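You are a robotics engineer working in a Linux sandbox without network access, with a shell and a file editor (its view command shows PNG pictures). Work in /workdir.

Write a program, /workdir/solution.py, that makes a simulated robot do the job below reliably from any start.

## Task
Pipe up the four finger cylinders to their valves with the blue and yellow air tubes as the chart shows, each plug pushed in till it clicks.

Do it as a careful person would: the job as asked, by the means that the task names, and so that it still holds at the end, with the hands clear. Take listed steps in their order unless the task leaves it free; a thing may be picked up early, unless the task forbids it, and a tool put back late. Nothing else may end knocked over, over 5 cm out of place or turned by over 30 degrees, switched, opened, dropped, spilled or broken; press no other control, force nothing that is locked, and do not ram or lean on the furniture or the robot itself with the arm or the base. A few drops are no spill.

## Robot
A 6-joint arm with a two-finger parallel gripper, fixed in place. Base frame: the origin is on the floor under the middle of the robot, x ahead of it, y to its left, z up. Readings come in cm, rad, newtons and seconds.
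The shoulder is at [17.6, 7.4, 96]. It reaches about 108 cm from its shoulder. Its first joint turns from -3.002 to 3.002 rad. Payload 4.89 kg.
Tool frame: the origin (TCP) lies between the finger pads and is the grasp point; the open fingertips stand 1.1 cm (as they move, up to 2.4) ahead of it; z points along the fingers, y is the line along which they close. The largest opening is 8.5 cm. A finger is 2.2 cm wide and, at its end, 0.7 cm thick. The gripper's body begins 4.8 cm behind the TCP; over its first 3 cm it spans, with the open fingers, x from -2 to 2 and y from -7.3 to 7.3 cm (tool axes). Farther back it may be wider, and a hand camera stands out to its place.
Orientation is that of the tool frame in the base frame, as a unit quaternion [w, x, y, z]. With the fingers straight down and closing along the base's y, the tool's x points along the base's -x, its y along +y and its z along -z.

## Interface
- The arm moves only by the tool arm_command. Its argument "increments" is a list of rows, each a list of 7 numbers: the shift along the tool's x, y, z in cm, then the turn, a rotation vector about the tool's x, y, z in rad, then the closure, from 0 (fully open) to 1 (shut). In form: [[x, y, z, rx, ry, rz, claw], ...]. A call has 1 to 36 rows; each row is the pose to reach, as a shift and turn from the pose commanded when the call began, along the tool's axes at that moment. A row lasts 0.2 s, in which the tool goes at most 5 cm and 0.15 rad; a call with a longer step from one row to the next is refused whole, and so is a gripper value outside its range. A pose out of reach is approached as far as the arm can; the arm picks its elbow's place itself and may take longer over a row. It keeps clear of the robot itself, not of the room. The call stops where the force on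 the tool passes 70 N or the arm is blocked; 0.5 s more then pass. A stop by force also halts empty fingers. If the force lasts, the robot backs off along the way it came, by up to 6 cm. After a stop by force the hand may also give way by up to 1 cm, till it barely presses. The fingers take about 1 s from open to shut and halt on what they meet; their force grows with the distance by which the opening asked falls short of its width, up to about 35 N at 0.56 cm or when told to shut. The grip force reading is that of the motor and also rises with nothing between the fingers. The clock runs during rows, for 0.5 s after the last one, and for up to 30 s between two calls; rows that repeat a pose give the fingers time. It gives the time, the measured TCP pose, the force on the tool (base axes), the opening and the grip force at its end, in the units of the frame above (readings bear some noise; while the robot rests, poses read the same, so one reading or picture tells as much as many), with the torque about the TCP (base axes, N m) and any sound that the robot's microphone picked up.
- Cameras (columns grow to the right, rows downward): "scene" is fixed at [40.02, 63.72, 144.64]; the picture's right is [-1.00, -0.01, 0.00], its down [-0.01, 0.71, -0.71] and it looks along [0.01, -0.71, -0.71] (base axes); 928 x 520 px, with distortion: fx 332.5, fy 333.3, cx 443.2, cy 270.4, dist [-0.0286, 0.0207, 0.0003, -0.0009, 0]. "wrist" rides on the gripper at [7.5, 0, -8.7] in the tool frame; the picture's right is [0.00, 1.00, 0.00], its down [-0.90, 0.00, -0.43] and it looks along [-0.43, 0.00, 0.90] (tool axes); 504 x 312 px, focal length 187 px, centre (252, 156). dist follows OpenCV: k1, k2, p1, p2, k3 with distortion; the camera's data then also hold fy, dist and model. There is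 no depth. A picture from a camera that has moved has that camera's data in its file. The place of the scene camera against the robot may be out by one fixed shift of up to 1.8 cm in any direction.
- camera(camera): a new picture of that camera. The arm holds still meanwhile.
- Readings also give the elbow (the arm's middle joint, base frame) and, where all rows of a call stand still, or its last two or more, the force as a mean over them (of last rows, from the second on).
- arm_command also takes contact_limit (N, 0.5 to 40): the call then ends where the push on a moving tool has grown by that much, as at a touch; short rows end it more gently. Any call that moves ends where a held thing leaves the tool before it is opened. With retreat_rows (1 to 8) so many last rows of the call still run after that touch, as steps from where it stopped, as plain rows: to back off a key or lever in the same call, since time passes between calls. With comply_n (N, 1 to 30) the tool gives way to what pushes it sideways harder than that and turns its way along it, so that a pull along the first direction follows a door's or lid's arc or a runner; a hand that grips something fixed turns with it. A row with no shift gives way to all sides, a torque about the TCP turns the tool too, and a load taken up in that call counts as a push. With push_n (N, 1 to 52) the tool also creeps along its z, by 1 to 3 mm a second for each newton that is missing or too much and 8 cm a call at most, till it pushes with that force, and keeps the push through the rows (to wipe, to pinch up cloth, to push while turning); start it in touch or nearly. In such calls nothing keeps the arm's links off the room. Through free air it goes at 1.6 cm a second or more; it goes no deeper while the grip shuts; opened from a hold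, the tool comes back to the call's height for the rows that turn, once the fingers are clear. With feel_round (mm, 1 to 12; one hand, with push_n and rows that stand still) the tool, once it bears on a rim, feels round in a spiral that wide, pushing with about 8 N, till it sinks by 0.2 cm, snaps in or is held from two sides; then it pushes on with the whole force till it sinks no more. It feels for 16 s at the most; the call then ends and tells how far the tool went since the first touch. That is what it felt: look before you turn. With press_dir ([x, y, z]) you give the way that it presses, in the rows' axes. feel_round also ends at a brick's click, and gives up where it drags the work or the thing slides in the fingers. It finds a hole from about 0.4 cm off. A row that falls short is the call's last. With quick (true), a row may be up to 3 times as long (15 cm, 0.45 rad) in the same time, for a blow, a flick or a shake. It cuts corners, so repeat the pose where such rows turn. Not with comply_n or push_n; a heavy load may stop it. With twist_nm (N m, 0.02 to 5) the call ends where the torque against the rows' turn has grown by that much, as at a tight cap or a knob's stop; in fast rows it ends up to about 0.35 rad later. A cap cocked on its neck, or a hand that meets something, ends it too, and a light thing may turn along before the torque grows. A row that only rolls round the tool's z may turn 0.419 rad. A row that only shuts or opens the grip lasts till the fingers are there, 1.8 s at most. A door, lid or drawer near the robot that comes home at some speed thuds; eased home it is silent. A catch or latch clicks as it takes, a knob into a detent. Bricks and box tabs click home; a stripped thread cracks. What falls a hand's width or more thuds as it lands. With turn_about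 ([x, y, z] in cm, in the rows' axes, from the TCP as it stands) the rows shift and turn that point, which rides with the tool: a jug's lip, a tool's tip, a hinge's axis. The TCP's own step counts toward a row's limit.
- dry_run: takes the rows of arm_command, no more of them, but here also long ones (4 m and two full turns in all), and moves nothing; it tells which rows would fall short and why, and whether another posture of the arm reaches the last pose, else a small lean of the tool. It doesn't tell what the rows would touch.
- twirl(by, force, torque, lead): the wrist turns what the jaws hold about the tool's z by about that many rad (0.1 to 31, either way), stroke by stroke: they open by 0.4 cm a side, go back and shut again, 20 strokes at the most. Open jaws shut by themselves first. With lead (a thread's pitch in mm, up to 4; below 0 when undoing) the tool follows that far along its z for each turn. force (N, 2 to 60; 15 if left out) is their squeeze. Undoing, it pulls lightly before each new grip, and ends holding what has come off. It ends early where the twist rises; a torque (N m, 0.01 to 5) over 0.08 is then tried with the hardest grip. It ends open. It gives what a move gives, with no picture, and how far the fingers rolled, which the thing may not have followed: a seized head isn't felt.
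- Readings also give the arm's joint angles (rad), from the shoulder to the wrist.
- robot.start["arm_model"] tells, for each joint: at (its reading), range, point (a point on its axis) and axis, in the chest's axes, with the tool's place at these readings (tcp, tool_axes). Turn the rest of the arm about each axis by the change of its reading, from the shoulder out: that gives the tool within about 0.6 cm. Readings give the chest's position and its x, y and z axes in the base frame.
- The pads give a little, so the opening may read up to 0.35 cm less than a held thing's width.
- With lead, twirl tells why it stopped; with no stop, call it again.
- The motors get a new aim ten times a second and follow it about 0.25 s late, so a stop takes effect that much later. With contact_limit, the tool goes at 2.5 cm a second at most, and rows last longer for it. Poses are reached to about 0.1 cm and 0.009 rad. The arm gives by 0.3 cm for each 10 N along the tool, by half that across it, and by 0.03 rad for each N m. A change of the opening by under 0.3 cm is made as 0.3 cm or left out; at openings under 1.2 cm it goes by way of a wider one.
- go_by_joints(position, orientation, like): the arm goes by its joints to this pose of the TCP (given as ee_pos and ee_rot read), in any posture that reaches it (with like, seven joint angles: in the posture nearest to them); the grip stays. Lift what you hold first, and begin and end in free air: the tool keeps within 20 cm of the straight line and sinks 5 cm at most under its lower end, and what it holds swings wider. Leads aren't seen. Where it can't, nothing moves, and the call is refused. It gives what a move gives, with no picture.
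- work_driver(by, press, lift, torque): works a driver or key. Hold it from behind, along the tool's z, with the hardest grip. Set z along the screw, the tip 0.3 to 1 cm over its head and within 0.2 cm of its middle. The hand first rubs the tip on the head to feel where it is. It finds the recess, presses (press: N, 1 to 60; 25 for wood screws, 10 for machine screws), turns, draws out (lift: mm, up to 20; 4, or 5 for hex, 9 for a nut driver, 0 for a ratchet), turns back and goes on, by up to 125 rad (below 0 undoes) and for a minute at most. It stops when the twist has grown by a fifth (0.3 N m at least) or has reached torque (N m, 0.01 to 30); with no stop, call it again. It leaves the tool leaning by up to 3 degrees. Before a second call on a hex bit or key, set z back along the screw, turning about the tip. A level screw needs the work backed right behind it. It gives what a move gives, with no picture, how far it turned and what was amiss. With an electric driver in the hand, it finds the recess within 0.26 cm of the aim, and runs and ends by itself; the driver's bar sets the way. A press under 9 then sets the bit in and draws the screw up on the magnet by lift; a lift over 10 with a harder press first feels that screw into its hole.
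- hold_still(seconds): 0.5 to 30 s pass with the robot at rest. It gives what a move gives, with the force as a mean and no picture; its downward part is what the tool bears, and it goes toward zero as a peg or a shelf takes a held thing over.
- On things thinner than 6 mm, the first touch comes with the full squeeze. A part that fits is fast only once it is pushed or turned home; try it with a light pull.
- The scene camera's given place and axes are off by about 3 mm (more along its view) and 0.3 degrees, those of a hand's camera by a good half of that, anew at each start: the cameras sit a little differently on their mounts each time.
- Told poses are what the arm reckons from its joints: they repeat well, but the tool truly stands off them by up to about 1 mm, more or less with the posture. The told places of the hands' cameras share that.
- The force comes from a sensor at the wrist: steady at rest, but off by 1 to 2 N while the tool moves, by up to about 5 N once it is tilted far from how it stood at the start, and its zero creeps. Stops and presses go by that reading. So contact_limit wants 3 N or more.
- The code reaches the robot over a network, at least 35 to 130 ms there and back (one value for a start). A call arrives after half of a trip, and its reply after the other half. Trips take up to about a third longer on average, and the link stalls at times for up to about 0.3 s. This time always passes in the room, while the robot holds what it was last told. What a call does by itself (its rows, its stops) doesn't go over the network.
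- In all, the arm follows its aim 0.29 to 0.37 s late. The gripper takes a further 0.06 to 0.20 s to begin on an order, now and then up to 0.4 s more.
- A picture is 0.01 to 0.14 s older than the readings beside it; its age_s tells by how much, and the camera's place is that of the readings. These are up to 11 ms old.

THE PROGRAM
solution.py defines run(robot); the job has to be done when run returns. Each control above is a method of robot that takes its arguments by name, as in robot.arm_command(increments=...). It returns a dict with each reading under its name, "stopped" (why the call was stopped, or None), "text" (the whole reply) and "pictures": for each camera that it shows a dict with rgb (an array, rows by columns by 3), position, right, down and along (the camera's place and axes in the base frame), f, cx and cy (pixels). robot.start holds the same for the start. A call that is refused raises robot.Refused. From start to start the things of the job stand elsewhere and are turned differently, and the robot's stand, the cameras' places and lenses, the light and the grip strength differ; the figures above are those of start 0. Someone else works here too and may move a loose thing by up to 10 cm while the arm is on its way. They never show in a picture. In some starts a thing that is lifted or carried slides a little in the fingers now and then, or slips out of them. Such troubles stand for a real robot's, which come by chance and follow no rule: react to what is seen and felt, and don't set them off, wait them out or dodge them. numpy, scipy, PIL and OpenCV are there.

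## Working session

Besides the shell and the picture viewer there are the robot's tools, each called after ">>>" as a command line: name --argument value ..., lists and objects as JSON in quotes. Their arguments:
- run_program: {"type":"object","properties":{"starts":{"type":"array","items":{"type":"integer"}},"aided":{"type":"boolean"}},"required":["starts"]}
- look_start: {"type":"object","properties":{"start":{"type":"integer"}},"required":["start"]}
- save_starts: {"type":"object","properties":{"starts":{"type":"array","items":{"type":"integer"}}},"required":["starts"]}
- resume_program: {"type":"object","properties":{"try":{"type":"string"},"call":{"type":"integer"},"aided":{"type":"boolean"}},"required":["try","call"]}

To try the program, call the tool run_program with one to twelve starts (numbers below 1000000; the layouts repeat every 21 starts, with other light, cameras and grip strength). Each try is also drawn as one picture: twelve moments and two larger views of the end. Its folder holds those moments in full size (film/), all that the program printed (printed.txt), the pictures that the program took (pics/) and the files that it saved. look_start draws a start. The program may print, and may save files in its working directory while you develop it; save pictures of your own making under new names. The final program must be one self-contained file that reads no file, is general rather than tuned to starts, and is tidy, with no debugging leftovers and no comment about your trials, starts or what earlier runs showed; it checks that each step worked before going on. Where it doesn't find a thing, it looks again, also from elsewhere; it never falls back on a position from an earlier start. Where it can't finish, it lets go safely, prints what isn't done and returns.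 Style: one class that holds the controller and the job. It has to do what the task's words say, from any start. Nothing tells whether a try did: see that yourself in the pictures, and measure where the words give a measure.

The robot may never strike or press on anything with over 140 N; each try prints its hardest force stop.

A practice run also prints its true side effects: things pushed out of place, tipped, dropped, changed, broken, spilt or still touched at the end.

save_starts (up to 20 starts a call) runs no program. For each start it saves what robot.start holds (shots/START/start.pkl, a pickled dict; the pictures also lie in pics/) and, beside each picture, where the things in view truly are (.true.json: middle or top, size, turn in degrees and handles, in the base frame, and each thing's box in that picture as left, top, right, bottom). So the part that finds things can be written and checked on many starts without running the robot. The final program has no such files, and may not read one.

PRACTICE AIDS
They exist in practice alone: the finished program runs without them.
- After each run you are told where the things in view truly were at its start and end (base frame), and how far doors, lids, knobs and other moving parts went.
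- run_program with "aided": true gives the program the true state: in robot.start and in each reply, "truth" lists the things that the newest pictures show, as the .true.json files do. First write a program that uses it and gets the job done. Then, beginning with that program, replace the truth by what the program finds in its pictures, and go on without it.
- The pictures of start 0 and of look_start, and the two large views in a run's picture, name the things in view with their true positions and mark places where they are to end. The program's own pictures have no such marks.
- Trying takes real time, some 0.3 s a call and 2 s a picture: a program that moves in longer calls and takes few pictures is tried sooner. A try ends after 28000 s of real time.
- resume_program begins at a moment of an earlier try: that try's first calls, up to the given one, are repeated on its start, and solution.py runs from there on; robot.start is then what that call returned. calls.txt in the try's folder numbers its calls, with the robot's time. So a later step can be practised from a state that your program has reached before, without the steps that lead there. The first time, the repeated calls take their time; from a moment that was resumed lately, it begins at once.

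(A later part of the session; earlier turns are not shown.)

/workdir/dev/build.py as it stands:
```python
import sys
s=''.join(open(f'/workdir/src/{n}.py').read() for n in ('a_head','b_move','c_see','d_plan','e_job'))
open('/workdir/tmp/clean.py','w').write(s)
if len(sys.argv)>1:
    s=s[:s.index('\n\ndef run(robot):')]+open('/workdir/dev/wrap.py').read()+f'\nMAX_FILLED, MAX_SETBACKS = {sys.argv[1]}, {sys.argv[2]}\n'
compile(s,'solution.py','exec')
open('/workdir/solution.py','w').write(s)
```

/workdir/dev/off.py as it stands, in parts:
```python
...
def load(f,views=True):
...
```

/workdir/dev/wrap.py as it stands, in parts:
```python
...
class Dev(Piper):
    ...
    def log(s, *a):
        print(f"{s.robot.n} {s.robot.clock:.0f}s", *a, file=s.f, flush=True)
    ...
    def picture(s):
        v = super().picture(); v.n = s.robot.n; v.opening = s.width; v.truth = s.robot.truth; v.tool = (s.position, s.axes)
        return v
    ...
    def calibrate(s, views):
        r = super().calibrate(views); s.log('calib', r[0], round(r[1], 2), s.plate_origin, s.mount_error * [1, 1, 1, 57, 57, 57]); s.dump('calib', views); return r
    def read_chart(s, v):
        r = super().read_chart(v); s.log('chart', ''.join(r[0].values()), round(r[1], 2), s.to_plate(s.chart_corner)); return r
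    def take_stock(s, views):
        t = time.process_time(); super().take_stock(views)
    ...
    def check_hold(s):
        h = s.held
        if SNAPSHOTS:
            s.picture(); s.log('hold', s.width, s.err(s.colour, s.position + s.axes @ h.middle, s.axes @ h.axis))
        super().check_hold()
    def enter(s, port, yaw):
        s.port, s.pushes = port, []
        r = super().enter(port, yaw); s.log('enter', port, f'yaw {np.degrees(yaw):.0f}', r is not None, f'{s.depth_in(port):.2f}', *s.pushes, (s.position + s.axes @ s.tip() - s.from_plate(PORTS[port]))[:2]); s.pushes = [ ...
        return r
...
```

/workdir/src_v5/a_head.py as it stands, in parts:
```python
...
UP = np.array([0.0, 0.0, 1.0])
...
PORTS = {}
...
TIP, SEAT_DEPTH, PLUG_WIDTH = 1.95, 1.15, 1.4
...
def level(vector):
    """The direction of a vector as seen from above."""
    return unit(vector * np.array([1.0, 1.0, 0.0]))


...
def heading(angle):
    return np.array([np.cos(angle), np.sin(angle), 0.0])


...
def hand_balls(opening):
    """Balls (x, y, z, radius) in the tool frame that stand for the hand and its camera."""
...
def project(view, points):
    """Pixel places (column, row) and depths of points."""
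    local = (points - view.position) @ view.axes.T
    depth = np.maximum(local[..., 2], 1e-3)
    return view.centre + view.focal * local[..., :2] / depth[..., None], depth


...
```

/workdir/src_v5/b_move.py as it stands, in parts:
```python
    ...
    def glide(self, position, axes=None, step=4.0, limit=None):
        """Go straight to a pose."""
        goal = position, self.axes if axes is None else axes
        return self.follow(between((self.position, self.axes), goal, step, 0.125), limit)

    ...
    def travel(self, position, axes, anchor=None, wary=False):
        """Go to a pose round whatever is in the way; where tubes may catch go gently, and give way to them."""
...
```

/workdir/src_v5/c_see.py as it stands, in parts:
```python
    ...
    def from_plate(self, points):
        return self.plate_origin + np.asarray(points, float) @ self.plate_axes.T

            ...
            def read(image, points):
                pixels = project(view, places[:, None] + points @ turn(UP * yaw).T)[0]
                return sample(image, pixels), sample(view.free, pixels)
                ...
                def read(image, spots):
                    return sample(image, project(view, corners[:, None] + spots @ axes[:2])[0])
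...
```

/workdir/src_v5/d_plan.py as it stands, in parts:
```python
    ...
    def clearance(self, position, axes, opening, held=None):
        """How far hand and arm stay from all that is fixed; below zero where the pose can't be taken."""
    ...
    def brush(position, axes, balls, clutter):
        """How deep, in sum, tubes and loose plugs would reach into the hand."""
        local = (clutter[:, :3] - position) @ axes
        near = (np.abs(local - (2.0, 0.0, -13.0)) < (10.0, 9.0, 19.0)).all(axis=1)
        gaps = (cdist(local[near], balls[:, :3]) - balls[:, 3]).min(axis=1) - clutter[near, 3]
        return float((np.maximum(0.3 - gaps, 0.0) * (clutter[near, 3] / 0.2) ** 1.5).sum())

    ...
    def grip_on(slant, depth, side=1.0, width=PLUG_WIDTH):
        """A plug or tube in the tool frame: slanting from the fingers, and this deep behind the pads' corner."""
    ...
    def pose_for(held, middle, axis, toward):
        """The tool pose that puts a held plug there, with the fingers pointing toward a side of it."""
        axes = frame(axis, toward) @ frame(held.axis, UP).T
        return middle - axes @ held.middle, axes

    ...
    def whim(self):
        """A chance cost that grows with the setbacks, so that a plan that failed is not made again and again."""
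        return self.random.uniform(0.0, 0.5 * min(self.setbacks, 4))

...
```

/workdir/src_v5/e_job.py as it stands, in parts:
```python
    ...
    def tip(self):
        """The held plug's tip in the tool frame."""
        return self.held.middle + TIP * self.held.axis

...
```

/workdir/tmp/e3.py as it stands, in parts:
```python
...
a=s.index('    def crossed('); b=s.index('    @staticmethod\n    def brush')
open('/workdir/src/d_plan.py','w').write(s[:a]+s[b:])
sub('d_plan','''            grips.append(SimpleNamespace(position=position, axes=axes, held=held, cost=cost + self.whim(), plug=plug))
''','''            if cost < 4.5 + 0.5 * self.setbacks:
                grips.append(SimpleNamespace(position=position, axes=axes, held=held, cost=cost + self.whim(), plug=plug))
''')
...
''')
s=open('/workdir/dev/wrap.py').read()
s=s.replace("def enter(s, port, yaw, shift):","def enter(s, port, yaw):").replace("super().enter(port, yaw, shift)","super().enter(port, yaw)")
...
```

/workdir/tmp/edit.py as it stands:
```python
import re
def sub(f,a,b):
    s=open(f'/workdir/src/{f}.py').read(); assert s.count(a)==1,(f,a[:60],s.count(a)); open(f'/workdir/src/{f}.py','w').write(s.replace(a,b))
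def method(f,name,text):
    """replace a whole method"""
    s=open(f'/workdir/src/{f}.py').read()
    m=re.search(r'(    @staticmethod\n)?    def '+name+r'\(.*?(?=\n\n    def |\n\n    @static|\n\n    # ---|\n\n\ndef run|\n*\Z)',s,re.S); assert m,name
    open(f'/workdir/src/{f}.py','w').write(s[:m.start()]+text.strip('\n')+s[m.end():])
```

View /workdir/runs/018_start34/sheet.png

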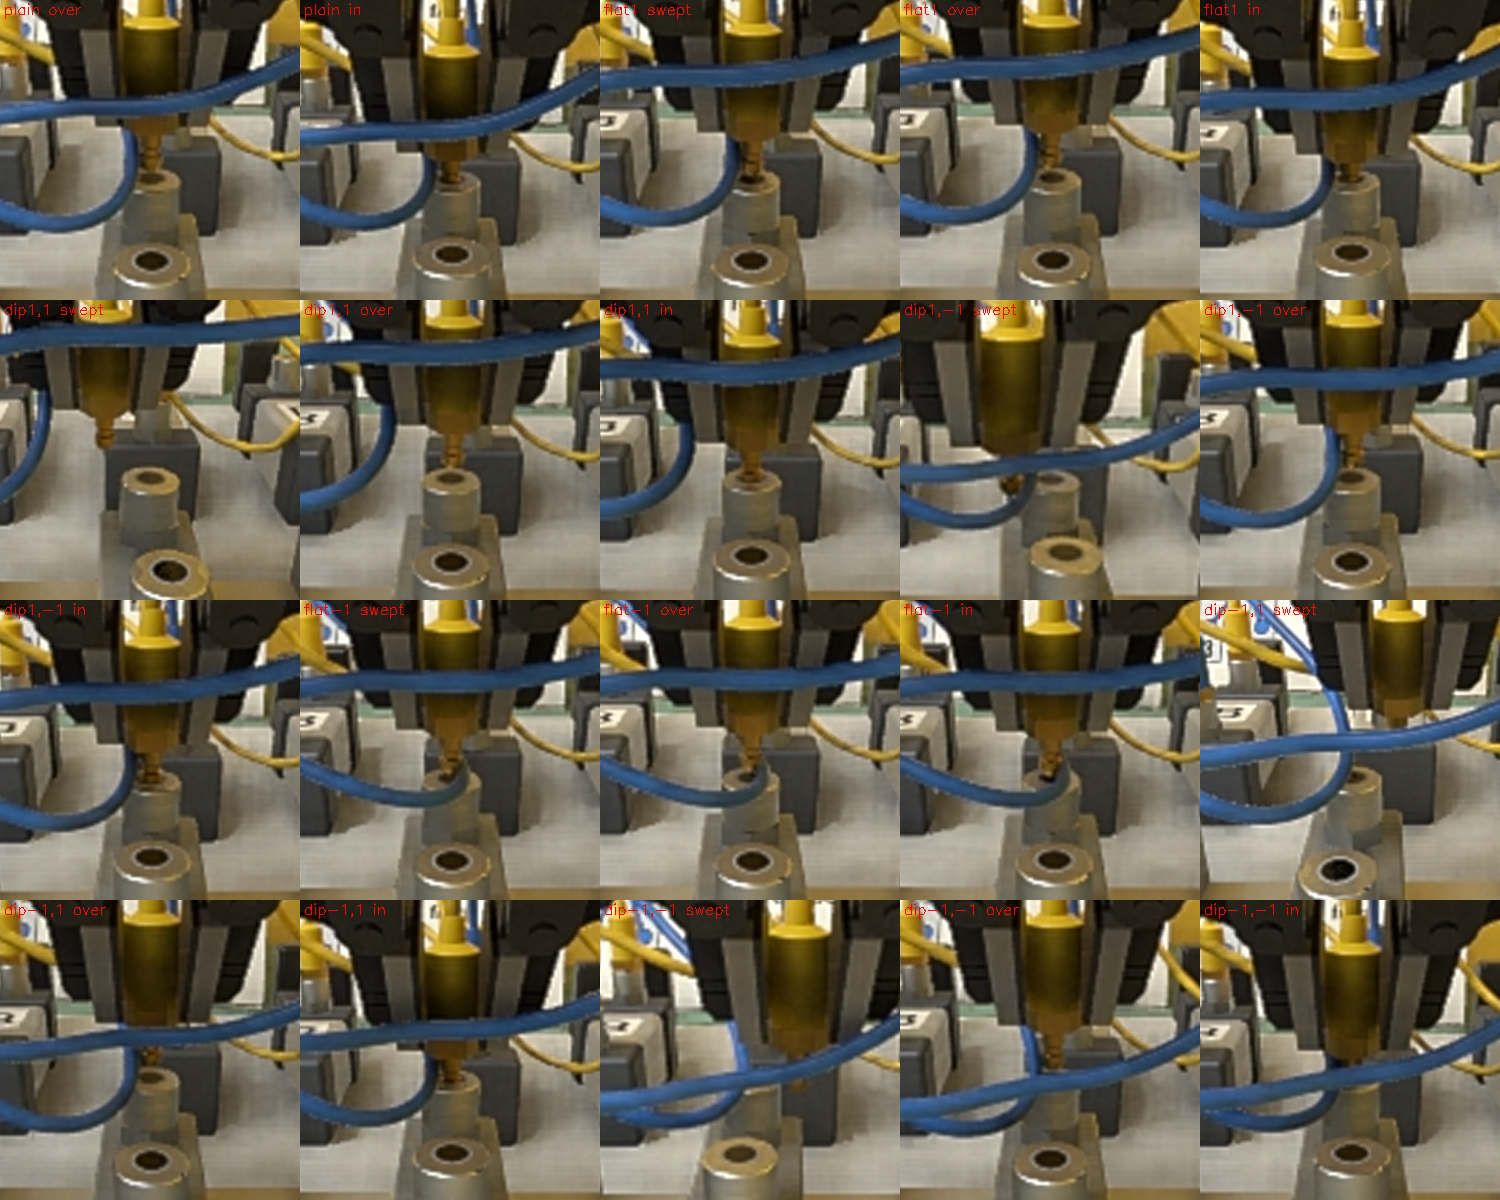

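```bash
cd /workdir && cat > tmp/e_sweep.py <<'E'
import sys; sys.path.insert(0,'/workdir/tmp')
from edit import sub, method
sub('d_plan','''    def stands(self, held, port, anchor):
''','''    def crossing(self, port):
        """Where a tube hangs so close over a port that a plug would nip it, and its upward course there, or None."""
        pieces = [np.linspace(plug.tube[:-1], plug.tube[1:], 3).reshape(-1, 3) for plug in self.plugs if plug.port]
        points = np.vstack([np.zeros((0, 3)), *pieces]) - self.from_plate(PORTS[port])
        offsets = np.where((points[:, 2] > -0.2) & (points[:, 2] < 2.7), np.hypot(*points[:, :2].T), np.inf)
        if offsets.min(initial=np.inf) > 1.1:
            return None
        spot = points[offsets.argmin()]
        course = np.linalg.svd(points[np.linalg.norm(points - spot, axis=1) < 1.7] - spot)[2][0]
        return SimpleNamespace(spot=spot, course=course * np.copysign(1.0, course[2]))

    def sweep(self, port, yaw):
        """Poses that dip the held plug beside a port, and take up a tube that hangs across it on a finger's side."""
        crossing = self.crossing(port)
        if crossing is None:
            return []
        along, clutter, sweeps = level(crossing.course), self.clutter(), []
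        middle, balls = self.from_plate(PORTS[port]) + TIP * UP, hand_balls(PLUG_WIDTH)
        for ahead, aside in product((along, -along), (np.cross(UP, along), np.cross(along, UP))):
            offset = crossing.spot @ aside
            start, end = (middle + 1.5 * ahead + way * aside for way in (min(offset, 0.3) - 2.3, offset + 1.0))
            poses = [self.pose_for(self.held, place, -UP, heading(yaw))
                     for place in (start + 2.0 * UP, start - UP, end - UP, end + 0.35 * UP)]
            if min(self.clearance(*pose, PLUG_WIDTH, self.held) for pose in poses) > 0.1:
                cost = 0.15 * self.brush(*poses[1], balls, clutter) - 1.5 * offset - 0.7 * heading(yaw) @ aside
                sweeps.append((cost - 2.0 * crossing.course[2] * (ahead @ along) + self.whim(), poses))
        return min(sweeps, key=lambda sweep: sweep[0], default=(0.0, []))[1]

    def stands(self, held, port, anchor):
''')
sub('d_plan','''        clutter, stands = self.clutter(), []
''','''        clutter, crossing, stands = self.clutter(), self.crossing(port), []
''')
sub('d_plan','''                stands.append(SimpleNamespace(yaw=yaw, cost=cost))
''','''                if crossing:
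                    cost += 1.0 - abs(heading(yaw) @ level(crossing.course))
                stands.append(SimpleNamespace(yaw=yaw, cost=cost))
''')
sub('e_job','''        above = self.from_plate(PORTS[port]) + (TIP + 2.0) * UP
        self.travel(*self.pose_for(self.held, above, -UP, heading(yaw)), anchor)
        for _ in range(2):
            self.check_hold()
''','''        above = self.pose_for(self.held, self.from_plate(PORTS[port]) + (TIP + 2.0) * UP, -UP, heading(yaw))
        way_in = self.sweep(port, yaw) or [above]
        self.travel(*way_in[0], anchor)
        for _ in range(2):
            self.check_hold()
            for pose in way_in[1:]:
                if self.glide(*pose, 0.5, 6.0):
                    self.glide(self.position + 1.5 * UP, step=0.5)
                    break
''')
sub('e_job','''            self.glide(*self.pose_for(self.held, above, -UP, heading(yaw)), 1.0, 10.0)
''','''            self.glide(*way_in[0], 1.0, 10.0)
''')
E
python3 tmp/e_sweep.py && python3 - <<'E'
s=open('/workdir/dev/wrap.py').read()
s=s.replace('''    def enter(s, port, yaw):
        s.port, s.pushes = port, []
''','''    def sweep(s, port, yaw):
        r = super().sweep(port, yaw); c = s.crossing(port); s.swept = bool(c)
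        if c: s.log('SWEEP', port, c.spot, c.course, f'yaw {np.degrees(yaw):.0f}', *[(p + a @ s.tip() - s.from_plate(PORTS[port])) for p, a in r[1:3]])
        return r
    def shot(s, text):
        v = s.picture(); px, dep = project(v, s.from_plate(PORTS[s.port]) + 0.8 * UP); sc = 250 / (7 * v.focal / dep)
        im = cv2.warpAffine(np.ascontiguousarray(v.rgb[:, :, ::-1]).astype(np.uint8), np.array([[-sc, 0, 125 + px[0] * sc], [0, -sc, 125 + px[1] * sc]]), (250, 250), flags=cv2.INTER_CUBIC)
        cv2.putText(im, f'{s.number} {s.robot.n} {s.port[0]}{s.port[1][0]} {text}', (3, 14), 0, .5, (0, 0, 255), 1); cv2.imwrite(f's_{s.robot.n:04d}_{text}.png', im)
    def enter(s, port, yaw):
        s.port, s.pushes = port, []
''')
s=s.replace('''        return r
    def push_home(s, port, rest):
        r = super().push_home(port, rest); s.log('push', r, *s.pushes); return r
''','''        if s.swept or r is None: s.shot('swept' if s.swept else 'miss')
        return r
    def push_home(s, port, rest):
        r = super().push_home(port, rest); s.log('push', r, *s.pushes)
        if len(s.pushes) > 2: s.shot('slow' if r else 'fail')
        return r
''')
open('/workdir/dev/wrap.py','w').write(s)
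E
cat > tmp/sw.py <<'E'
import sys; sys.path.insert(0,'/workdir/dev')
from off import *
for r in sorted(pickle.load(open('/workdir/tmp/near.pkl','rb'))):
    if r[0]<1.15 and r[1]<2.8:
        d='/workdir/runs/'+r[2].split('/')[-1]; f=[f for f in sorted(glob.glob(d+'/d_*_stock.pkl')) if int(f.split('/d_')[1][:4])<=r[3]][-1]
        P,_,D=load(f,False); port=(r[4][0],'blue' if r[4][1]=='b' else 'yellow')
        P.plugs=[p for p in P.plugs if p.port and p.port!=P.partner[port]]
        P.held=P.grip_on(np.radians(40),0.58); c=P.crossing(port)
        if c is None: print(r[2:5],None); continue
        st=P.stands(P.held,port,P.from_plate(PORTS[P.partner[port]])); w=P.sweep(port,st[0].yaw)
        print(r[2:5],c.spot,c.course,round(np.degrees(st[0].yaw)),*[(p+a@P.tip()-P.from_plate(PORTS[port]))[:2] for p,a in w[1:3]])
E
OMP_NUM_THREADS=1 python3 tmp/sw.py
```

```text
('013_start1', 1011, 'Db') [0.   0.01 0.71] [-0.84 -0.53  0.16] 60 [-0.05 -2.74] [-1.81  0.06]
('013_start1', 1026, 'Db') [0.   0.01 0.71] [-0.84 -0.53  0.16] 60 [-0.05 -2.74] [-1.81  0.06]
('014_start34', 631, '3y') [0.17 0.12 1.6 ] [0.95 0.15 0.27] 30 [ 1.82 -1.95] [1.31 1.31]
('014_start34', 649, '3y') [0.17 0.12 1.6 ] [0.95 0.15 0.27] 30 [ 1.82 -1.95] [1.31 1.31]
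('014_start41', 317, 'Ab') [-0.32 -0.13  2.54] [ 0.74 -0.34  0.58] 300 [2.22 1.23] [ 0.84 -1.77]
('014_start28', 317, 'Ab') [0.13 0.27 2.16] [ 0.62 -0.43  0.66] 300 [ 0.09 -2.5 ] [1.97 0.21]
('013_start20', 419, '2b') [-0.31  0.22  2.37] [0.15 0.9  0.41] 60 [-2.36  1.92] [0.9  1.37]
('013_start20', 1110, '3y') [-0.01  0.36  1.48] [0.87 0.36 0.34] 15 [ 2.16 -1.27] [0.87 1.81]
('013_start20', 1122, '3y') [-0.01  0.36  1.48] [0.87 0.36 0.34] 15 [ 2.16 -1.27] [0.87 1.81]
('013_start20', 1131, '3y') [-0.01  0.36  1.48] [0.87 0.36 0.34] 15 [ 2.16 -1.27] [0.87 1.81]
('013_start20', 1152, '3y') [-0.01  0.36  1.48] [0.87 0.36 0.34] 15 [ 2.16 -1.27] [0.87 1.81]
('013_start20', 1666, '3y') [-0.12  0.35  1.03] [0.88 0.31 0.35] 225 [ 2.08 -1.38] [0.96 1.79]
('014_start34', 564, '3y') [0.05 0.39 1.25] [0.89 0.08 0.46] 0 [ 1.67 -1.86] [1.37 1.5 ]
('014_start34', 579, '3y') [0.05 0.39 1.25] [0.89 0.08 0.46] 0 [ 1.67 -1.86] [1.37 1.5 ]
('013_start20', 1006, '3y') [-0.14  0.36  1.45] [0.86 0.37 0.35] 30 [ 2.17 -1.24] [0.83 1.86]
('013_start20', 1021, '3y') [-0.14  0.36  1.45] [0.86 0.37 0.35] 30 [ 2.17 -1.24] [0.83 1.86]
('013_start20', 1033, '3y') [-0.14  0.36  1.45] [0.86 0.37 0.35] 30 [ 2.17 -1.24] [0.83 1.86]
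('013_start20', 1054, '3y') [-0.14  0.36  1.45] [0.86 0.37 0.35] 30 [ 2.17 -1.24] [0.83 1.86]
('013_start20', 1227, '3y') [-0.13  0.37  1.37] [0.88 0.34 0.34] 15 [ 2.12 -1.32] [0.9  1.84]
('013_start20', 1245, '3y') [-0.13  0.37  1.37] [0.88 0.34 0.34] 15 [ 2.12 -1.32] [0.9  1.84]
('013_start20', 1260, '3y') [-0.13  0.37  1.37] [0.88 0.34 0.34] 15 [ 2.12 -1.32] [0.9  1.84]
('013_start20', 1283, '3y') [-0.13  0.37  1.37] [0.88 0.34 0.34] 15 [ 2.12 -1.32] [0.9  1.84]
('013_start20', 873, '3y') [-0.29  0.38  1.74] [0.86 0.31 0.4 ] 15 [ 2.09 -1.37] [0.92 1.88]
('013_start20', 888, '3y') [-0.29  0.38  1.74] [0.86 0.31 0.4 ] 15 [ 2.09 -1.37] [0.92 1.88]
('013_start20', 904, '3y') [-0.29  0.38  1.74] [0.86 0.31 0.4 ] 15 [ 2.09 -1.37] [0.92 1.88]
('013_start20', 925, '3y') [-0.29  0.38  1.74] [0.86 0.31 0.4 ] 15 [ 2.09 -1.37] [0.92 1.88]
('014_start41', 644, 'Db') [-0.18  0.43  1.86] [0.61 0.37 0.7 ] 60 [ 2.32 -0.93] [0.52 2.03]
('013_start3', 528, 'Cb') [-0.24  0.55  2.53] [0.78 0.42 0.47] 120 [ 2.27 -1.05] [0.56 2.12]
('014_start31', 279, '2b') [ 0.69 -0.    2.34] [0.17 0.89 0.42] 330 [-1.68  1.85] [1.93 1.15]
('014_start31', 512, '3y') [ 0.26 -0.66  0.73] [0.93 0.13 0.34] 15 [1.21 2.19] [ 1.72 -1.46]
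('014_start41', 520, '3y') [ 0.04 -0.72  0.68] [0.88 0.14 0.45] 0 [1.18 2.2 ] [ 1.74 -1.47]
('013_start20', 1434, '3b') [0.63 0.53 0.35] [ 0.75 -0.63  0.2 ] 345 [-0.13 -2.5 ] [2.31 0.43]
('013_start4', 196, 'Ay') [-0.63 -0.58  0.51] [ 0.62 -0.76  0.19] 285 [2.5  0.11] [-0.48 -2.34]
('013_start4', 211, 'Ay') [-0.63 -0.58  0.51] [ 0.62 -0.76  0.19] 285 [2.5  0.11] [-0.48 -2.34]
('014_start27', 510, '3y') [-0.11 -0.95  1.44] [0.94 0.12 0.33] 30 [1.24 2.17] [ 1.72 -1.73]
('013_start16', 824, 'Db') [-0.35 -0.93  0.16] [-0.77  0.22  0.6 ] 120 [-0.88  2.34] [-2.  -1.5]
('014_start35', 401, 'Ab') None
```

```bash
cd /workdir && python3 dev/build.py 16 10
```

```text
(no output)
```

>>> run_program --starts '[34,107,41,31,114,109,20,28,27,105,120,108]' --aided true

```text
start 34: the program ran to its end; ended at 1989 s after 765 calls; force stops 0; side effects: none; picture: runs/019_start34/film.png
truly, at the start (base frame, cm): blue air tube middle [56.6, 28.2, 74.3]; blue tube plug middle [54.4, 17.4, 74.7], turned -1.0 degrees; blue tube plug middle [58.6, 17.3, 74.7], turned -1.0 degrees; blue air tube middle [72.8, 27.9, 74.4]; blue tube plug middle [72.4, 17.0, 74.7], turned 9.0 degrees; blue tube plug middle [76.3, 17.3, 74.7], turned 10.0 degrees; blue air tube middle [66.2, -50.0, 74.3]; blue tube plug middle [61.3, -40.2, 74.7], turned 19.0 degrees; blue tube plug middle [63.9, -39.3, 74.7], turned 22.0 degrees; blue air tube middle [85.7, -48.9, 74.3]; blue tube plug middle [83.3, -38.1, 74.7], turned 2.0 degrees; blue tube plug middle [87.5, -38.0, 74.7], turned 2.0 degrees; yellow air tube middle [67.5, 28.6, 74.4]; yellow tube plug middle [64.1, 17.7, 74.7], turned -8.0 degrees; yellow tube plug middle [67.1, 18.1, 74.7], turned -105.0 degrees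; yellow air tube middle [84.5, 23.6, 74.3]
truly, at the end (base frame, cm): blue air tube middle [64.9, -8.9, 84.0]; blue tube plug middle [72.7, -5.9, 81.8], turned 15.0 degrees; blue tube plug middle [60.3, -0.5, 82.2], turned 179.0 degrees; blue air tube middle [66.9, -1.2, 92.1]; blue tube plug middle [60.3, -6.8, 82.2], turned -89.0 degrees; blue tube plug middle [72.7, 2.6, 81.8], turned -55.0 degrees; blue air tube middle [64.1, -12.0, 87.5]; blue tube plug middle [72.7, -14.2, 81.8], turned 164.0 degrees; blue tube plug middle [60.3, -19.6, 82.3], turned 14.0 degrees; blue air tube middle [65.5, -19.9, 84.0]; blue tube plug middle [72.7, -22.7, 81.8], turned -138.0 degrees; blue tube plug middle [60.3, -13.2, 82.2], turned 180.0 degrees; yellow air tube middle [71.0, -7.6, 85.1]; yellow tube plug middle [79.9, -5.8, 81.8], turned 19.0 degrees; yellow tube plug middle [64.3, -0.4, 82.2], turned -180.0 degrees; yellow air tube middle [70.0, 0.8, 85.3]
filled 16 setbacks 2

start 107: the program ran to its end; ended at 2015 s after 785 calls; force stops 0; side effects: none; picture: runs/019_start107/film.png
truly, at the start (base frame, cm): blue air tube middle [52.1, 29.3, 74.3]; blue tube plug middle [49.9, 18.5, 74.7], turned 0.0 degrees; blue tube plug middle [54.1, 18.4, 74.7], turned 0.0 degrees; blue air tube middle [68.7, 29.0, 74.3]; blue tube plug middle [67.1, 18.1, 74.7], turned 3.0 degrees; blue tube plug middle [71.3, 18.2, 74.7], turned 3.0 degrees; blue air tube middle [60.6, -42.3, 74.3]; blue tube plug middle [58.7, -31.3, 74.7], turned -1.0 degrees; blue tube plug middle [62.9, -31.4, 74.7], turned -1.0 degrees; blue air tube middle [75.8, -44.0, 74.4]; blue tube plug middle [77.8, -34.0, 74.7], turned -118.0 degrees; blue tube plug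 middle [81.4, -33.9, 74.7], turned -18.0 degrees; yellow air tube middle [62.3, 33.0, 74.3]; yellow tube plug middle [55.6, 24.3, 74.7], turned -27.0 degrees; yellow tube plug middle [59.3, 22.4, 74.7], turned -27.0 degrees; yellow air tube middle [86.3, 31.7, 74.3]
truly, at the end (base frame, cm): blue air tube middle [59.7, -3.5, 83.9]; blue tube plug middle [67.7, -0.9, 81.8], turned 15.0 degrees; blue tube plug middle [55.3, 4.6, 82.2], turned 180.0 degrees; blue air tube middle [59.0, 5.8, 84.1]; blue tube plug middle [55.3, -1.8, 82.2], turned -164.0 degrees; blue tube plug middle [67.7, 7.6, 81.8], turned 166.0 degrees; blue air tube middle [64.1, -14.7, 84.1]; blue tube plug middle [55.3, -14.6, 82.2], turned 0.0 degrees; blue tube plug middle [67.7, -9.2, 81.8], turned 31.0 degrees; blue air tube middle [58.9, -16.2, 85.1]; blue tube plug middle [55.3, -8.2, 82.2], turned -3.0 degrees; blue tube plug middle [67.7, -17.6, 81.8], turned 20.0 degrees; yellow air tube middle [65.9, -3.0, 85.2]; yellow tube plug middle [74.9, -0.8, 81.8], turned 17.0 degrees; yellow tube plug middle [59.3, 4.6, 82.2], turned -179.0 degrees; yellow air tube middle [64.7, 5.5, 85.0]
filled 16 setbacks 1

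start 41: the program ran to its end; ended at 1798 s after 672 calls; force stops 0; side effects: none; picture: runs/019_start41/film.png
truly, at the start (base frame, cm): blue air tube middle [63.9, 19.8, 74.3]; blue tube plug middle [57.6, 10.2, 74.7], turned -23.0 degrees; blue tube plug middle [61.6, 9.6, 74.7], turned -30.0 degrees; blue air tube middle [74.6, 20.7, 74.4]; blue tube plug middle [75.8, 9.7, 74.7], turned 17.0 degrees; blue tube plug middle [79.7, 10.9, 74.7], turned 21.0 degrees; blue air tube middle [73.9, -53.6, 74.4]; blue tube plug middle [68.3, -44.0, 74.7], turned -44.0 degrees; blue tube plug middle [72.4, -42.6, 74.7], turned -69.0 degrees; blue air tube middle [83.4, -50.8, 74.3]; blue tube plug middle [84.4, -39.7, 74.7], turned -16.0 degrees; blue tube plug middle [88.4, -40.9, 74.7], turned -16.0 degrees; yellow air tube middle [72.2, 22.6, 75.5]; yellow tube plug middle [68.6, 12.7, 74.7], turned -20.0 degrees; yellow tube plug middle [71.8, 11.6, 74.7], turned -5.0 degrees; yellow air tube middle [81.9, 25.0, 74.3]
truly, at the end (base frame, cm): blue air tube middle [69.8, -13.4, 84.0]; blue tube plug middle [77.7, -10.8, 81.8], turned 15.0 degrees; blue tube plug middle [65.3, -5.5, 82.2], turned -180.0 degrees; blue air tube middle [72.1, -6.6, 92.1]; blue tube plug middle [65.3, -11.8, 82.2], turned -89.0 degrees; blue tube plug middle [77.7, -2.4, 81.8], turned -59.0 degrees; blue air tube middle [73.7, -22.6, 83.4]; blue tube plug middle [65.3, -24.6, 82.3], turned 30.0 degrees; blue tube plug middle [77.7, -19.2, 81.8], turned 1.0 degrees; blue air tube middle [70.8, -25.3, 85.0]; blue tube plug middle [65.3, -18.2, 82.2], turned -1.0 degrees; blue tube plug middle [77.7, -27.6, 81.8], turned 15.0 degrees; yellow air tube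 middle [76.9, -11.5, 83.2]; yellow tube plug middle [84.9, -10.8, 81.8], turned 15.0 degrees; yellow tube plug middle [69.3, -5.4, 82.2], turned -90.0 degrees; yellow air tube middle [74.8, -4.1, 85.8]
filled 16 setbacks 0

start 31: the program ran to its end; ended at 1722 s after 645 calls; force stops 0; side effects: none; picture: runs/019_start31/film.png
truly, at the start (base frame, cm): blue air tube middle [54.2, 30.3, 74.3]; blue tube plug middle [51.9, 19.5, 74.7], turned -1.0 degrees; blue tube plug middle [56.1, 19.4, 74.7], turned -1.0 degrees; blue air tube middle [74.9, 34.9, 74.3]; blue tube plug middle [69.0, 25.5, 74.7], turned -21.0 degrees; blue tube plug middle [72.9, 24.0, 74.7], turned -21.0 degrees; blue air tube middle [65.9, -39.0, 74.3]; blue tube plug middle [63.4, -28.2, 74.7], turned 2.0 degrees; blue tube plug middle [67.6, -28.1, 74.7], turned 2.0 degrees; blue air tube middle [86.0, -42.0, 74.3]; blue tube plug middle [82.6, -31.5, 74.7], turned 7.0 degrees; blue tube plug middle [86.7, -31.0, 74.7], turned 7.0 degrees; yellow air tube middle [62.6, 27.8, 74.3]; yellow tube plug middle [63.4, 16.8, 74.7], turned 15.0 degrees; yellow tube plug middle [67.5, 17.9, 74.7], turned 15.0 degrees; yellow air tube middle [85.9, 33.4, 74.3]
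truly, at the end (base frame, cm): blue air tube middle [67.9, 3.3, 82.3]; blue tube plug middle [60.3, 4.6, 82.2], turned -179.0 degrees; blue tube plug middle [72.7, -0.8, 81.8], turned 151.0 degrees; blue air tube middle [64.1, 5.4, 84.3]; blue tube plug middle [60.3, -1.8, 82.2], turned -179.0 degrees; blue tube plug middle [72.7, 7.6, 81.8], turned 166.0 degrees; blue air tube middle [67.4, -12.5, 82.0]; blue tube plug middle [60.3, -14.6, 82.2], turned 0.0 degrees; blue tube plug middle [72.7, -9.2, 81.8], turned 30.0 degrees; blue air tube middle [65.6, -15.4, 84.9]; blue tube plug middle [60.3, -8.2, 82.2], turned 14.0 degrees; blue tube plug middle [72.7, -17.6, 81.8], turned 45.0 degrees; yellow air tube middle [72.2, 2.5, 82.3]; yellow tube plug middle [64.3, 4.6, 82.2], turned -165.0 degrees; yellow tube plug middle [79.9, -0.8, 81.8], turned 150.0 degrees; yellow air tube middle [71.1, 5.8, 84.4]
filled 16 setbacks 0

start 114: the program ran to its end; ended at 1808 s after 683 calls; force stops 0; side effects: none; picture: runs/019_start114/film.png
truly, at the start (base frame, cm): blue air tube middle [59.4, 29.0, 74.3]; blue tube plug middle [55.0, 18.8, 74.7], turned -12.0 degrees; blue tube plug middle [59.1, 17.9, 74.7], turned -12.0 degrees; blue air tube middle [72.1, 31.1, 74.3]; blue tube plug middle [72.5, 20.7, 74.7], turned 15.0 degrees; blue tube plug middle [75.5, 20.2, 74.7], turned 12.0 degrees; blue air tube middle [63.8, -38.7, 74.4]; blue tube plug middle [61.9, -27.9, 74.7], turned 2.0 degrees; blue tube plug middle [65.6, -27.7, 74.7], turned -1.0 degrees; blue air tube middle [77.5, -39.5, 74.3]; blue tube plug middle [80.6, -28.9, 74.7], turned -27.0 degrees; blue tube plug middle [84.4, -30.8, 74.7], turned -27.0 degrees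; yellow air tube middle [62.2, 29.3, 74.7]; yellow tube plug middle [61.8, 18.8, 74.8], turned -101.0 degrees; yellow tube plug middle [66.0, 19.2, 74.7], turned -155.0 degrees; yellow air tube middle [81.6, 30.3, 74.3]
truly, at the end (base frame, cm): blue air tube middle [63.5, -3.4, 84.4]; blue tube plug middle [72.6, -0.8, 81.9], turned 14.0 degrees; blue tube plug middle [60.3, 4.6, 82.2], turned 180.0 degrees; blue air tube middle [65.5, 5.5, 84.4]; blue tube plug middle [60.3, -1.8, 82.2], turned -179.0 degrees; blue tube plug middle [72.7, 7.5, 82.0], turned 163.0 degrees; blue air tube middle [67.9, -14.1, 82.8]; blue tube plug middle [60.3, -14.6, 82.2], turned 1.0 degrees; blue tube plug middle [72.7, -9.2, 81.8], turned 32.0 degrees; blue air tube middle [64.1, -16.0, 84.5]; blue tube plug middle [60.3, -8.2, 82.2], turned -31.0 degrees; blue tube plug middle [72.8, -17.6, 81.8], turned 46.0 degrees; yellow air tube middle [71.9, 2.9, 82.6]; yellow tube plug middle [79.9, -0.8, 81.8], turned -30.0 degrees; yellow tube plug middle [64.3, 4.6, 82.2], turned 1.0 degrees; yellow air tube middle [69.4, 6.0, 84.1]
filled 16 setbacks 0

start 109: the program ran to its end; ended at 1963 s after 710 calls; force stops 0; side effects: none; picture: runs/019_start109/film.png
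truly, at the start (base frame, cm): blue air tube middle [49.3, 27.0, 74.2]; blue tube plug middle [53.0, 16.6, 74.7], turned 19.0 degrees; blue tube plug middle [56.7, 18.8, 74.7], turned 36.0 degrees; blue air tube middle [76.4, 29.6, 74.4]; blue tube plug middle [71.6, 19.6, 74.7], turned -24.0 degrees; blue tube plug middle [75.8, 18.7, 74.7], turned -15.0 degrees; blue air tube middle [61.9, -50.4, 74.3]; blue tube plug middle [62.3, -39.3, 74.7], turned -13.0 degrees; blue tube plug middle [66.3, -40.2, 74.7], turned -12.0 degrees; blue air tube middle [86.5, -47.9, 74.3]; blue tube plug middle [85.0, -37.0, 74.7], turned -3.0 degrees; blue tube plug middle [89.2, -37.2, 74.7], turned -3.0 degrees; yellow air tube middle [73.6, 24.4, 74.3]; yellow tube plug middle [67.2, 15.7, 74.7], turned -21.0 degrees; yellow tube plug middle [70.8, 13.6, 74.7], turned -26.0 degrees; yellow air tube middle [85.6, 23.8, 74.3]
truly, at the end (base frame, cm): blue air tube middle [67.7, 0.5, 83.4]; blue tube plug middle [60.3, -0.4, 82.2], turned -179.0 degrees; blue tube plug middle [72.7, -5.8, 81.8], turned 148.0 degrees; blue air tube middle [64.0, 1.3, 86.1]; blue tube plug middle [60.3, -6.8, 82.2], turned 180.0 degrees; blue tube plug middle [72.7, 2.6, 81.8], turned 106.0 degrees; blue air tube middle [67.0, -16.8, 82.4]; blue tube plug middle [60.3, -19.6, 82.2], turned -1.0 degrees; blue tube plug middle [72.7, -14.2, 81.8], turned 31.0 degrees; blue air tube middle [68.9, -15.4, 91.0]; blue tube plug middle [72.7, -22.6, 81.8], turned 122.0 degrees; blue tube plug middle [60.3, -13.3, 82.2], turned 0.0 degrees; yellow air tube middle [76.2, -3.1, 83.3]; yellow tube plug middle [64.4, -0.5, 82.2], turned 180.0 degrees; yellow tube plug middle [79.9, -5.8, 81.8], turned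 150.0 degrees; yellow air tube middle [70.4, 1.5, 84.6]
filled 16 setbacks 0

start 20: the program ran to its end; ended at 1827 s after 698 calls; force stops 0; side effects: none; picture: runs/019_start20/film.png
truly, at the start (base frame, cm): blue air tube middle [63.9, 19.8, 74.3]; blue tube plug middle [57.6, 10.2, 74.7], turned -23.0 degrees; blue tube plug middle [61.6, 9.6, 74.7], turned -30.0 degrees; blue air tube middle [74.6, 20.7, 74.4]; blue tube plug middle [75.8, 9.7, 74.7], turned 17.0 degrees; blue tube plug middle [79.7, 10.9, 74.7], turned 21.0 degrees; blue air tube middle [73.9, -53.6, 74.4]; blue tube plug middle [68.3, -44.0, 74.7], turned -44.0 degrees; blue tube plug middle [72.4, -42.6, 74.7], turned -69.0 degrees; blue air tube middle [83.4, -50.8, 74.3]; blue tube plug middle [84.4, -39.7, 74.7], turned -16.0 degrees; blue tube plug middle [88.4, -40.9, 74.7], turned -16.0 degrees; yellow air tube middle [72.2, 22.6, 75.5]; yellow tube plug middle [68.6, 12.7, 74.7], turned -20.0 degrees; yellow tube plug middle [71.8, 11.6, 74.7], turned -5.0 degrees; yellow air tube middle [81.9, 25.0, 74.3]
truly, at the end (base frame, cm): blue air tube middle [73.8, -9.1, 91.4]; blue tube plug middle [77.7, -2.4, 81.8], turned 75.0 degrees; blue tube plug middle [65.3, -11.8, 82.5], turned 178.0 degrees; blue air tube middle [69.0, -12.4, 84.0]; blue tube plug middle [65.3, -5.4, 82.2], turned -104.0 degrees; blue tube plug middle [77.7, -10.8, 81.8], turned -165.0 degrees; blue air tube middle [69.1, -16.5, 85.5]; blue tube plug middle [77.7, -19.2, 81.8], turned 149.0 degrees; blue tube plug middle [65.3, -24.5, 82.2], turned 21.0 degrees; blue air tube middle [70.3, -24.9, 83.1]; blue tube plug middle [65.3, -18.2, 82.2], turned -15.0 degrees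; blue tube plug middle [77.7, -27.6, 81.8], turned 29.0 degrees; yellow air tube middle [76.7, -11.7, 83.3]; yellow tube plug middle [84.9, -10.8, 81.8], turned 30.0 degrees; yellow tube plug middle [69.3, -5.4, 82.2], turned -91.0 degrees; yellow air tube middle [75.2, -4.4, 85.1]
filled 16 setbacks 0

start 28: the program ran to its end; ended at 1806 s after 687 calls; force stops 0; side effects: none; picture: runs/019_start28/film.png
truly, at the start (base frame, cm): blue air tube middle [63.7, 23.8, 74.3]; blue tube plug middle [64.8, 12.8, 74.7], turned 17.0 degrees; blue tube plug middle [68.8, 14.0, 74.7], turned 17.0 degrees; blue air tube middle [84.7, 22.4, 74.3]; blue tube plug middle [82.2, 11.7, 74.7], turned -2.0 degrees; blue tube plug middle [86.4, 11.5, 74.7], turned -2.0 degrees; blue air tube middle [74.9, -43.4, 74.3]; blue tube plug middle [73.3, -32.4, 74.7], turned -3.0 degrees; blue tube plug middle [77.5, -32.6, 74.7], turned -3.0 degrees; blue air tube middle [93.0, -44.6, 74.3]; blue tube plug middle [93.3, -33.5, 74.7], turned -12.0 degrees; blue tube plug middle [97.4, -34.5, 74.7], turned -12.0 degrees; yellow air tube middle [78.7, 24.8, 74.3]; yellow tube plug middle [74.4, 14.6, 74.7], turned -12.0 degrees; yellow tube plug middle [78.5, 13.8, 74.7], turned -12.0 degrees; yellow air tube middle [94.8, 27.1, 74.3]
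truly, at the end (base frame, cm): blue air tube middle [74.0, 0.8, 84.3]; blue tube plug middle [70.3, -6.8, 82.2], turned -179.0 degrees; blue tube plug middle [82.7, 2.6, 81.8], turned 165.0 degrees; blue air tube middle [78.1, -0.6, 82.5]; blue tube plug middle [70.3, -0.4, 82.2], turned 166.0 degrees; blue tube plug middle [82.7, -5.8, 81.8], turned 150.0 degrees; blue air tube middle [79.3, -21.2, 84.1]; blue tube plug middle [70.3, -19.6, 82.2], turned -1.0 degrees; blue tube plug middle [82.7, -14.3, 81.8], turned 151.0 degrees; blue air tube middle [73.9, -20.9, 84.6]; blue tube plug middle [70.3, -13.2, 82.2], turned 1.0 degrees; blue tube plug middle [82.7, -22.6, 81.8], turned 29.0 degrees; yellow air tube middle [82.7, -2.5, 82.5]; yellow tube plug middle [74.3, -0.4, 82.2], turned -178.0 degrees; yellow tube plug middle [89.9, -5.8, 81.7], turned 166.0 degrees; yellow air tube middle [79.8, 0.4, 85.2]
filled 16 setbacks 0

start 27: the program ran to its end; ended at 1870 s after 676 calls; force stops 0; side effects: none; picture: runs/019_start27/film.png
truly, at the start (base frame, cm): blue air tube middle [50.9, 20.4, 74.3]; blue tube plug middle [47.5, 9.9, 74.7], turned -7.0 degrees; blue tube plug middle [51.7, 9.4, 74.7], turned -7.0 degrees; blue air tube middle [72.6, 20.5, 74.3]; blue tube plug middle [66.4, 11.4, 74.7], turned -24.0 degrees; blue tube plug middle [70.3, 9.7, 74.7], turned -23.0 degrees; blue air tube middle [59.1, -50.8, 74.3]; blue tube plug middle [57.9, -39.8, 74.7], turned -5.0 degrees; blue tube plug middle [62.1, -40.2, 74.7], turned -5.0 degrees; blue air tube middle [86.7, -52.0, 74.3]; blue tube plug middle [79.9, -43.3, 74.7], turned 28.0 degrees; blue tube plug middle [83.6, -41.4, 74.7], turned 28.0 degrees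; yellow air tube middle [59.0, 23.6, 74.3]; yellow tube plug middle [56.6, 12.8, 74.7], turned -2.0 degrees; yellow tube plug middle [60.8, 12.6, 74.7], turned -2.0 degrees; yellow air tube middle [80.6, 18.3, 74.3]
truly, at the end (base frame, cm): blue air tube middle [59.8, -13.4, 83.9]; blue tube plug middle [67.7, -10.9, 81.8], turned 16.0 degrees; blue tube plug middle [55.3, -5.4, 82.2], turned -179.0 degrees; blue air tube middle [61.4, -5.1, 91.5]; blue tube plug middle [55.3, -11.8, 82.2], turned -178.0 degrees; blue tube plug middle [67.7, -2.4, 81.8], turned -76.0 degrees; blue air tube middle [62.9, -21.2, 82.1]; blue tube plug middle [55.3, -24.6, 82.2], turned 14.0 degrees; blue tube plug middle [67.7, -19.2, 81.8], turned -14.0 degrees; blue air tube middle [64.7, -20.7, 88.9]; blue tube plug middle [67.7, -27.6, 81.8], turned 165.0 degrees; blue tube plug middle [55.3, -18.2, 82.2], turned 0.0 degrees; yellow air tube middle [67.6, -7.4, 82.4]; yellow tube plug middle [59.3, -5.4, 82.2], turned -179.0 degrees; yellow tube plug middle [74.9, -10.8, 81.8], turned 150.0 degrees; yellow air tube middle [65.5, -3.8, 84.3]
filled 16 setbacks 0

start 105: the program ran to its end; ended at 2321 s after 842 calls; force stops 0; side effects: none; picture: runs/019_start105/film.png
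truly, at the start (base frame, cm): blue air tube middle [63.2, 22.2, 74.3]; blue tube plug middle [62.9, 11.1, 74.7], turned 10.0 degrees; blue tube plug middle [67.1, 11.8, 74.7], turned 10.0 degrees; blue air tube middle [83.4, 20.9, 74.6]; blue tube plug middle [82.6, 9.2, 74.7], turned -3.0 degrees; blue tube plug middle [88.4, 11.5, 74.7], turned 17.0 degrees; blue air tube middle [79.7, -51.6, 74.3]; blue tube plug middle [73.5, -42.5, 74.7], turned 23.0 degrees; blue tube plug middle [77.3, -40.8, 74.7], turned 23.0 degrees; blue air tube middle [99.9, -42.3, 74.3]; blue tube plug middle [102.6, -31.6, 74.7], turned -25.0 degrees; blue tube plug middle [106.4, -33.4, 74.7], turned -25.0 degrees; yellow air tube middle [80.0, 18.7, 75.6]; yellow tube plug middle [73.8, 10.0, 74.7], turned 148.0 degrees; yellow tube plug middle [76.6, 8.4, 74.7], turned 165.0 degrees; yellow air tube middle [88.8, 24.2, 74.3]
truly, at the end (base frame, cm): blue air tube middle [77.3, -7.4, 82.6]; blue tube plug middle [70.3, -5.4, 82.2], turned -179.0 degrees; blue tube plug middle [82.8, -10.8, 81.8], turned 152.0 degrees; blue air tube middle [77.6, -7.5, 91.9]; blue tube plug middle [70.3, -11.8, 82.2], turned -89.0 degrees; blue tube plug middle [82.7, -2.4, 81.8], turned -125.0 degrees; blue air tube middle [74.7, -21.3, 84.9]; blue tube plug middle [70.3, -18.2, 82.2], turned -47.0 degrees; blue tube plug middle [82.7, -27.6, 81.8], turned 64.0 degrees; blue air tube middle [77.2, -22.1, 82.3]; blue tube plug middle [70.3, -24.6, 82.2], turned -1.0 degrees; blue tube plug middle [82.7, -19.2, 81.8], turned 0.0 degrees; yellow air tube middle [85.1, -10.2, 87.4]; yellow tube plug middle [89.9, -2.4, 81.8], turned 43.0 degrees; yellow tube plug middle [74.3, -11.8, 82.2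], turned -163.0 degrees; yellow air tube middle [81.2, -12.5, 83.8]
filled 16 setbacks 0

start 120: the program ran to its end; ended at 1935 s after 737 calls; force stops 0; side effects: none; picture: runs/019_start120/film.png
truly, at the start (base frame, cm): blue air tube middle [44.4, 37.0, 74.3]; blue tube plug middle [44.2, 26.0, 74.7], turned 10.0 degrees; blue tube plug middle [48.3, 26.7, 74.7], turned 10.0 degrees; blue air tube middle [60.2, 38.7, 74.4]; blue tube plug middle [60.7, 28.3, 74.7], turned -71.0 degrees; blue tube plug middle [65.0, 28.1, 74.7], turned 19.0 degrees; blue air tube middle [49.7, -39.9, 74.5]; blue tube plug middle [52.0, -29.6, 74.7], turned -17.0 degrees; blue tube plug middle [56.2, -30.3, 74.7], turned 8.0 degrees; blue air tube middle [78.6, -33.6, 74.3]; blue tube plug middle [74.6, -23.3, 74.7], turned 10.0 degrees; blue tube plug middle [78.8, -22.6, 74.7], turned 10.0 degrees; yellow air tube middle [54.8, 37.0, 74.4]; yellow tube plug middle [52.4, 25.4, 74.7], turned 8.0 degrees; yellow tube plug middle [56.5, 27.0, 74.7], turned -10.0 degrees; yellow air tube middle [68.9, 38.4, 74.3]
truly, at the end (base frame, cm): blue air tube middle [58.7, 6.3, 91.5]; blue tube plug middle [62.8, 12.6, 82.0], turned 60.0 degrees; blue tube plug middle [50.3, 3.2, 82.2], turned -150.0 degrees; blue air tube middle [58.6, 9.6, 84.1]; blue tube plug middle [50.3, 9.6, 82.2], turned 163.0 degrees; blue tube plug middle [62.7, 4.2, 81.9], turned 150.0 degrees; blue air tube middle [57.6, -7.4, 82.1]; blue tube plug middle [50.3, -9.6, 82.2], turned 30.0 degrees; blue tube plug middle [62.7, -4.2, 81.8], turned 30.0 degrees; blue air tube middle [54.1, -10.9, 84.4]; blue tube plug middle [50.3, -3.2, 82.3], turned -31.0 degrees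; blue tube plug middle [62.7, -12.6, 81.8], turned 15.0 degrees; yellow air tube middle [62.8, 8.3, 84.0]; yellow tube plug middle [54.3, 9.6, 82.2], turned 180.0 degrees; yellow tube plug middle [69.9, 4.2, 81.8], turned 59.0 degrees; yellow air tube middle [60.0, 10.8, 86.1]
filled 16 setbacks 1

start 108: the program ran to its end; ended at 2848 s after 1040 calls; force stops 0; side effects: none; picture: runs/019_start108/film.png
truly, at the start (base frame, cm): blue air tube middle [58.5, 27.2, 74.3]; blue tube plug middle [59.0, 16.2, 74.7], turned 14.0 degrees; blue tube plug middle [63.1, 17.1, 74.7], turned 14.0 degrees; blue air tube middle [79.0, 32.7, 74.5]; blue tube plug middle [76.2, 22.7, 74.7], turned -17.0 degrees; blue tube plug middle [77.6, 21.5, 74.7], turned -34.0 degrees; blue air tube middle [66.7, -41.3, 74.3]; blue tube plug middle [67.2, -30.4, 74.7], turned -14.0 degrees; blue tube plug middle [71.3, -31.2, 74.7], turned -15.0 degrees; blue air tube middle [87.4, -40.0, 74.3]; blue tube plug middle [87.6, -28.9, 74.7], turned -12.0 degrees; blue tube plug middle [91.7, -29.8, 74.7], turned -12.0 degrees; yellow air tube middle [73.4, 33.2, 74.4]; yellow tube plug middle [66.3, 24.6, 74.7], turned -23.0 degrees; yellow tube plug middle [70.1, 22.8, 74.7], turned -30.0 degrees; yellow air tube middle [83.2, 32.1, 74.4]
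truly, at the end (base frame, cm): blue air tube middle [72.4, 3.0, 82.0]; blue tube plug middle [65.3, 4.6, 82.2], turned -179.0 degrees; blue tube plug middle [77.7, -0.8, 81.8], turned 149.0 degrees; blue air tube middle [72.2, 5.4, 87.5]; blue tube plug middle [77.7, 7.5, 82.0], turned 33.0 degrees; blue tube plug middle [65.3, -1.8, 82.2], turned -73.0 degrees; blue air tube middle [73.2, -16.9, 85.7]; blue tube plug middle [65.3, -14.6, 82.2], turned 0.0 degrees; blue tube plug middle [77.7, -9.2, 81.8], turned 136.0 degrees; blue air tube middle [69.4, -16.3, 86.2]; blue tube plug middle [65.3, -8.2, 82.2], turned -1.0 degrees; blue tube plug middle [77.7, -17.6, 81.8], turned 60.0 degrees; yellow air tube middle [76.0, -2.7, 83.3]; yellow tube plug middle [84.9, -0.9, 81.8], turned 30.0 degrees; yellow tube plug middle [69.3, 4.6, 82.2], turned 178.0 degrees; yellow air tube middle [75.9, 5.9, 83.6]
filled 16 setbacks 8
```

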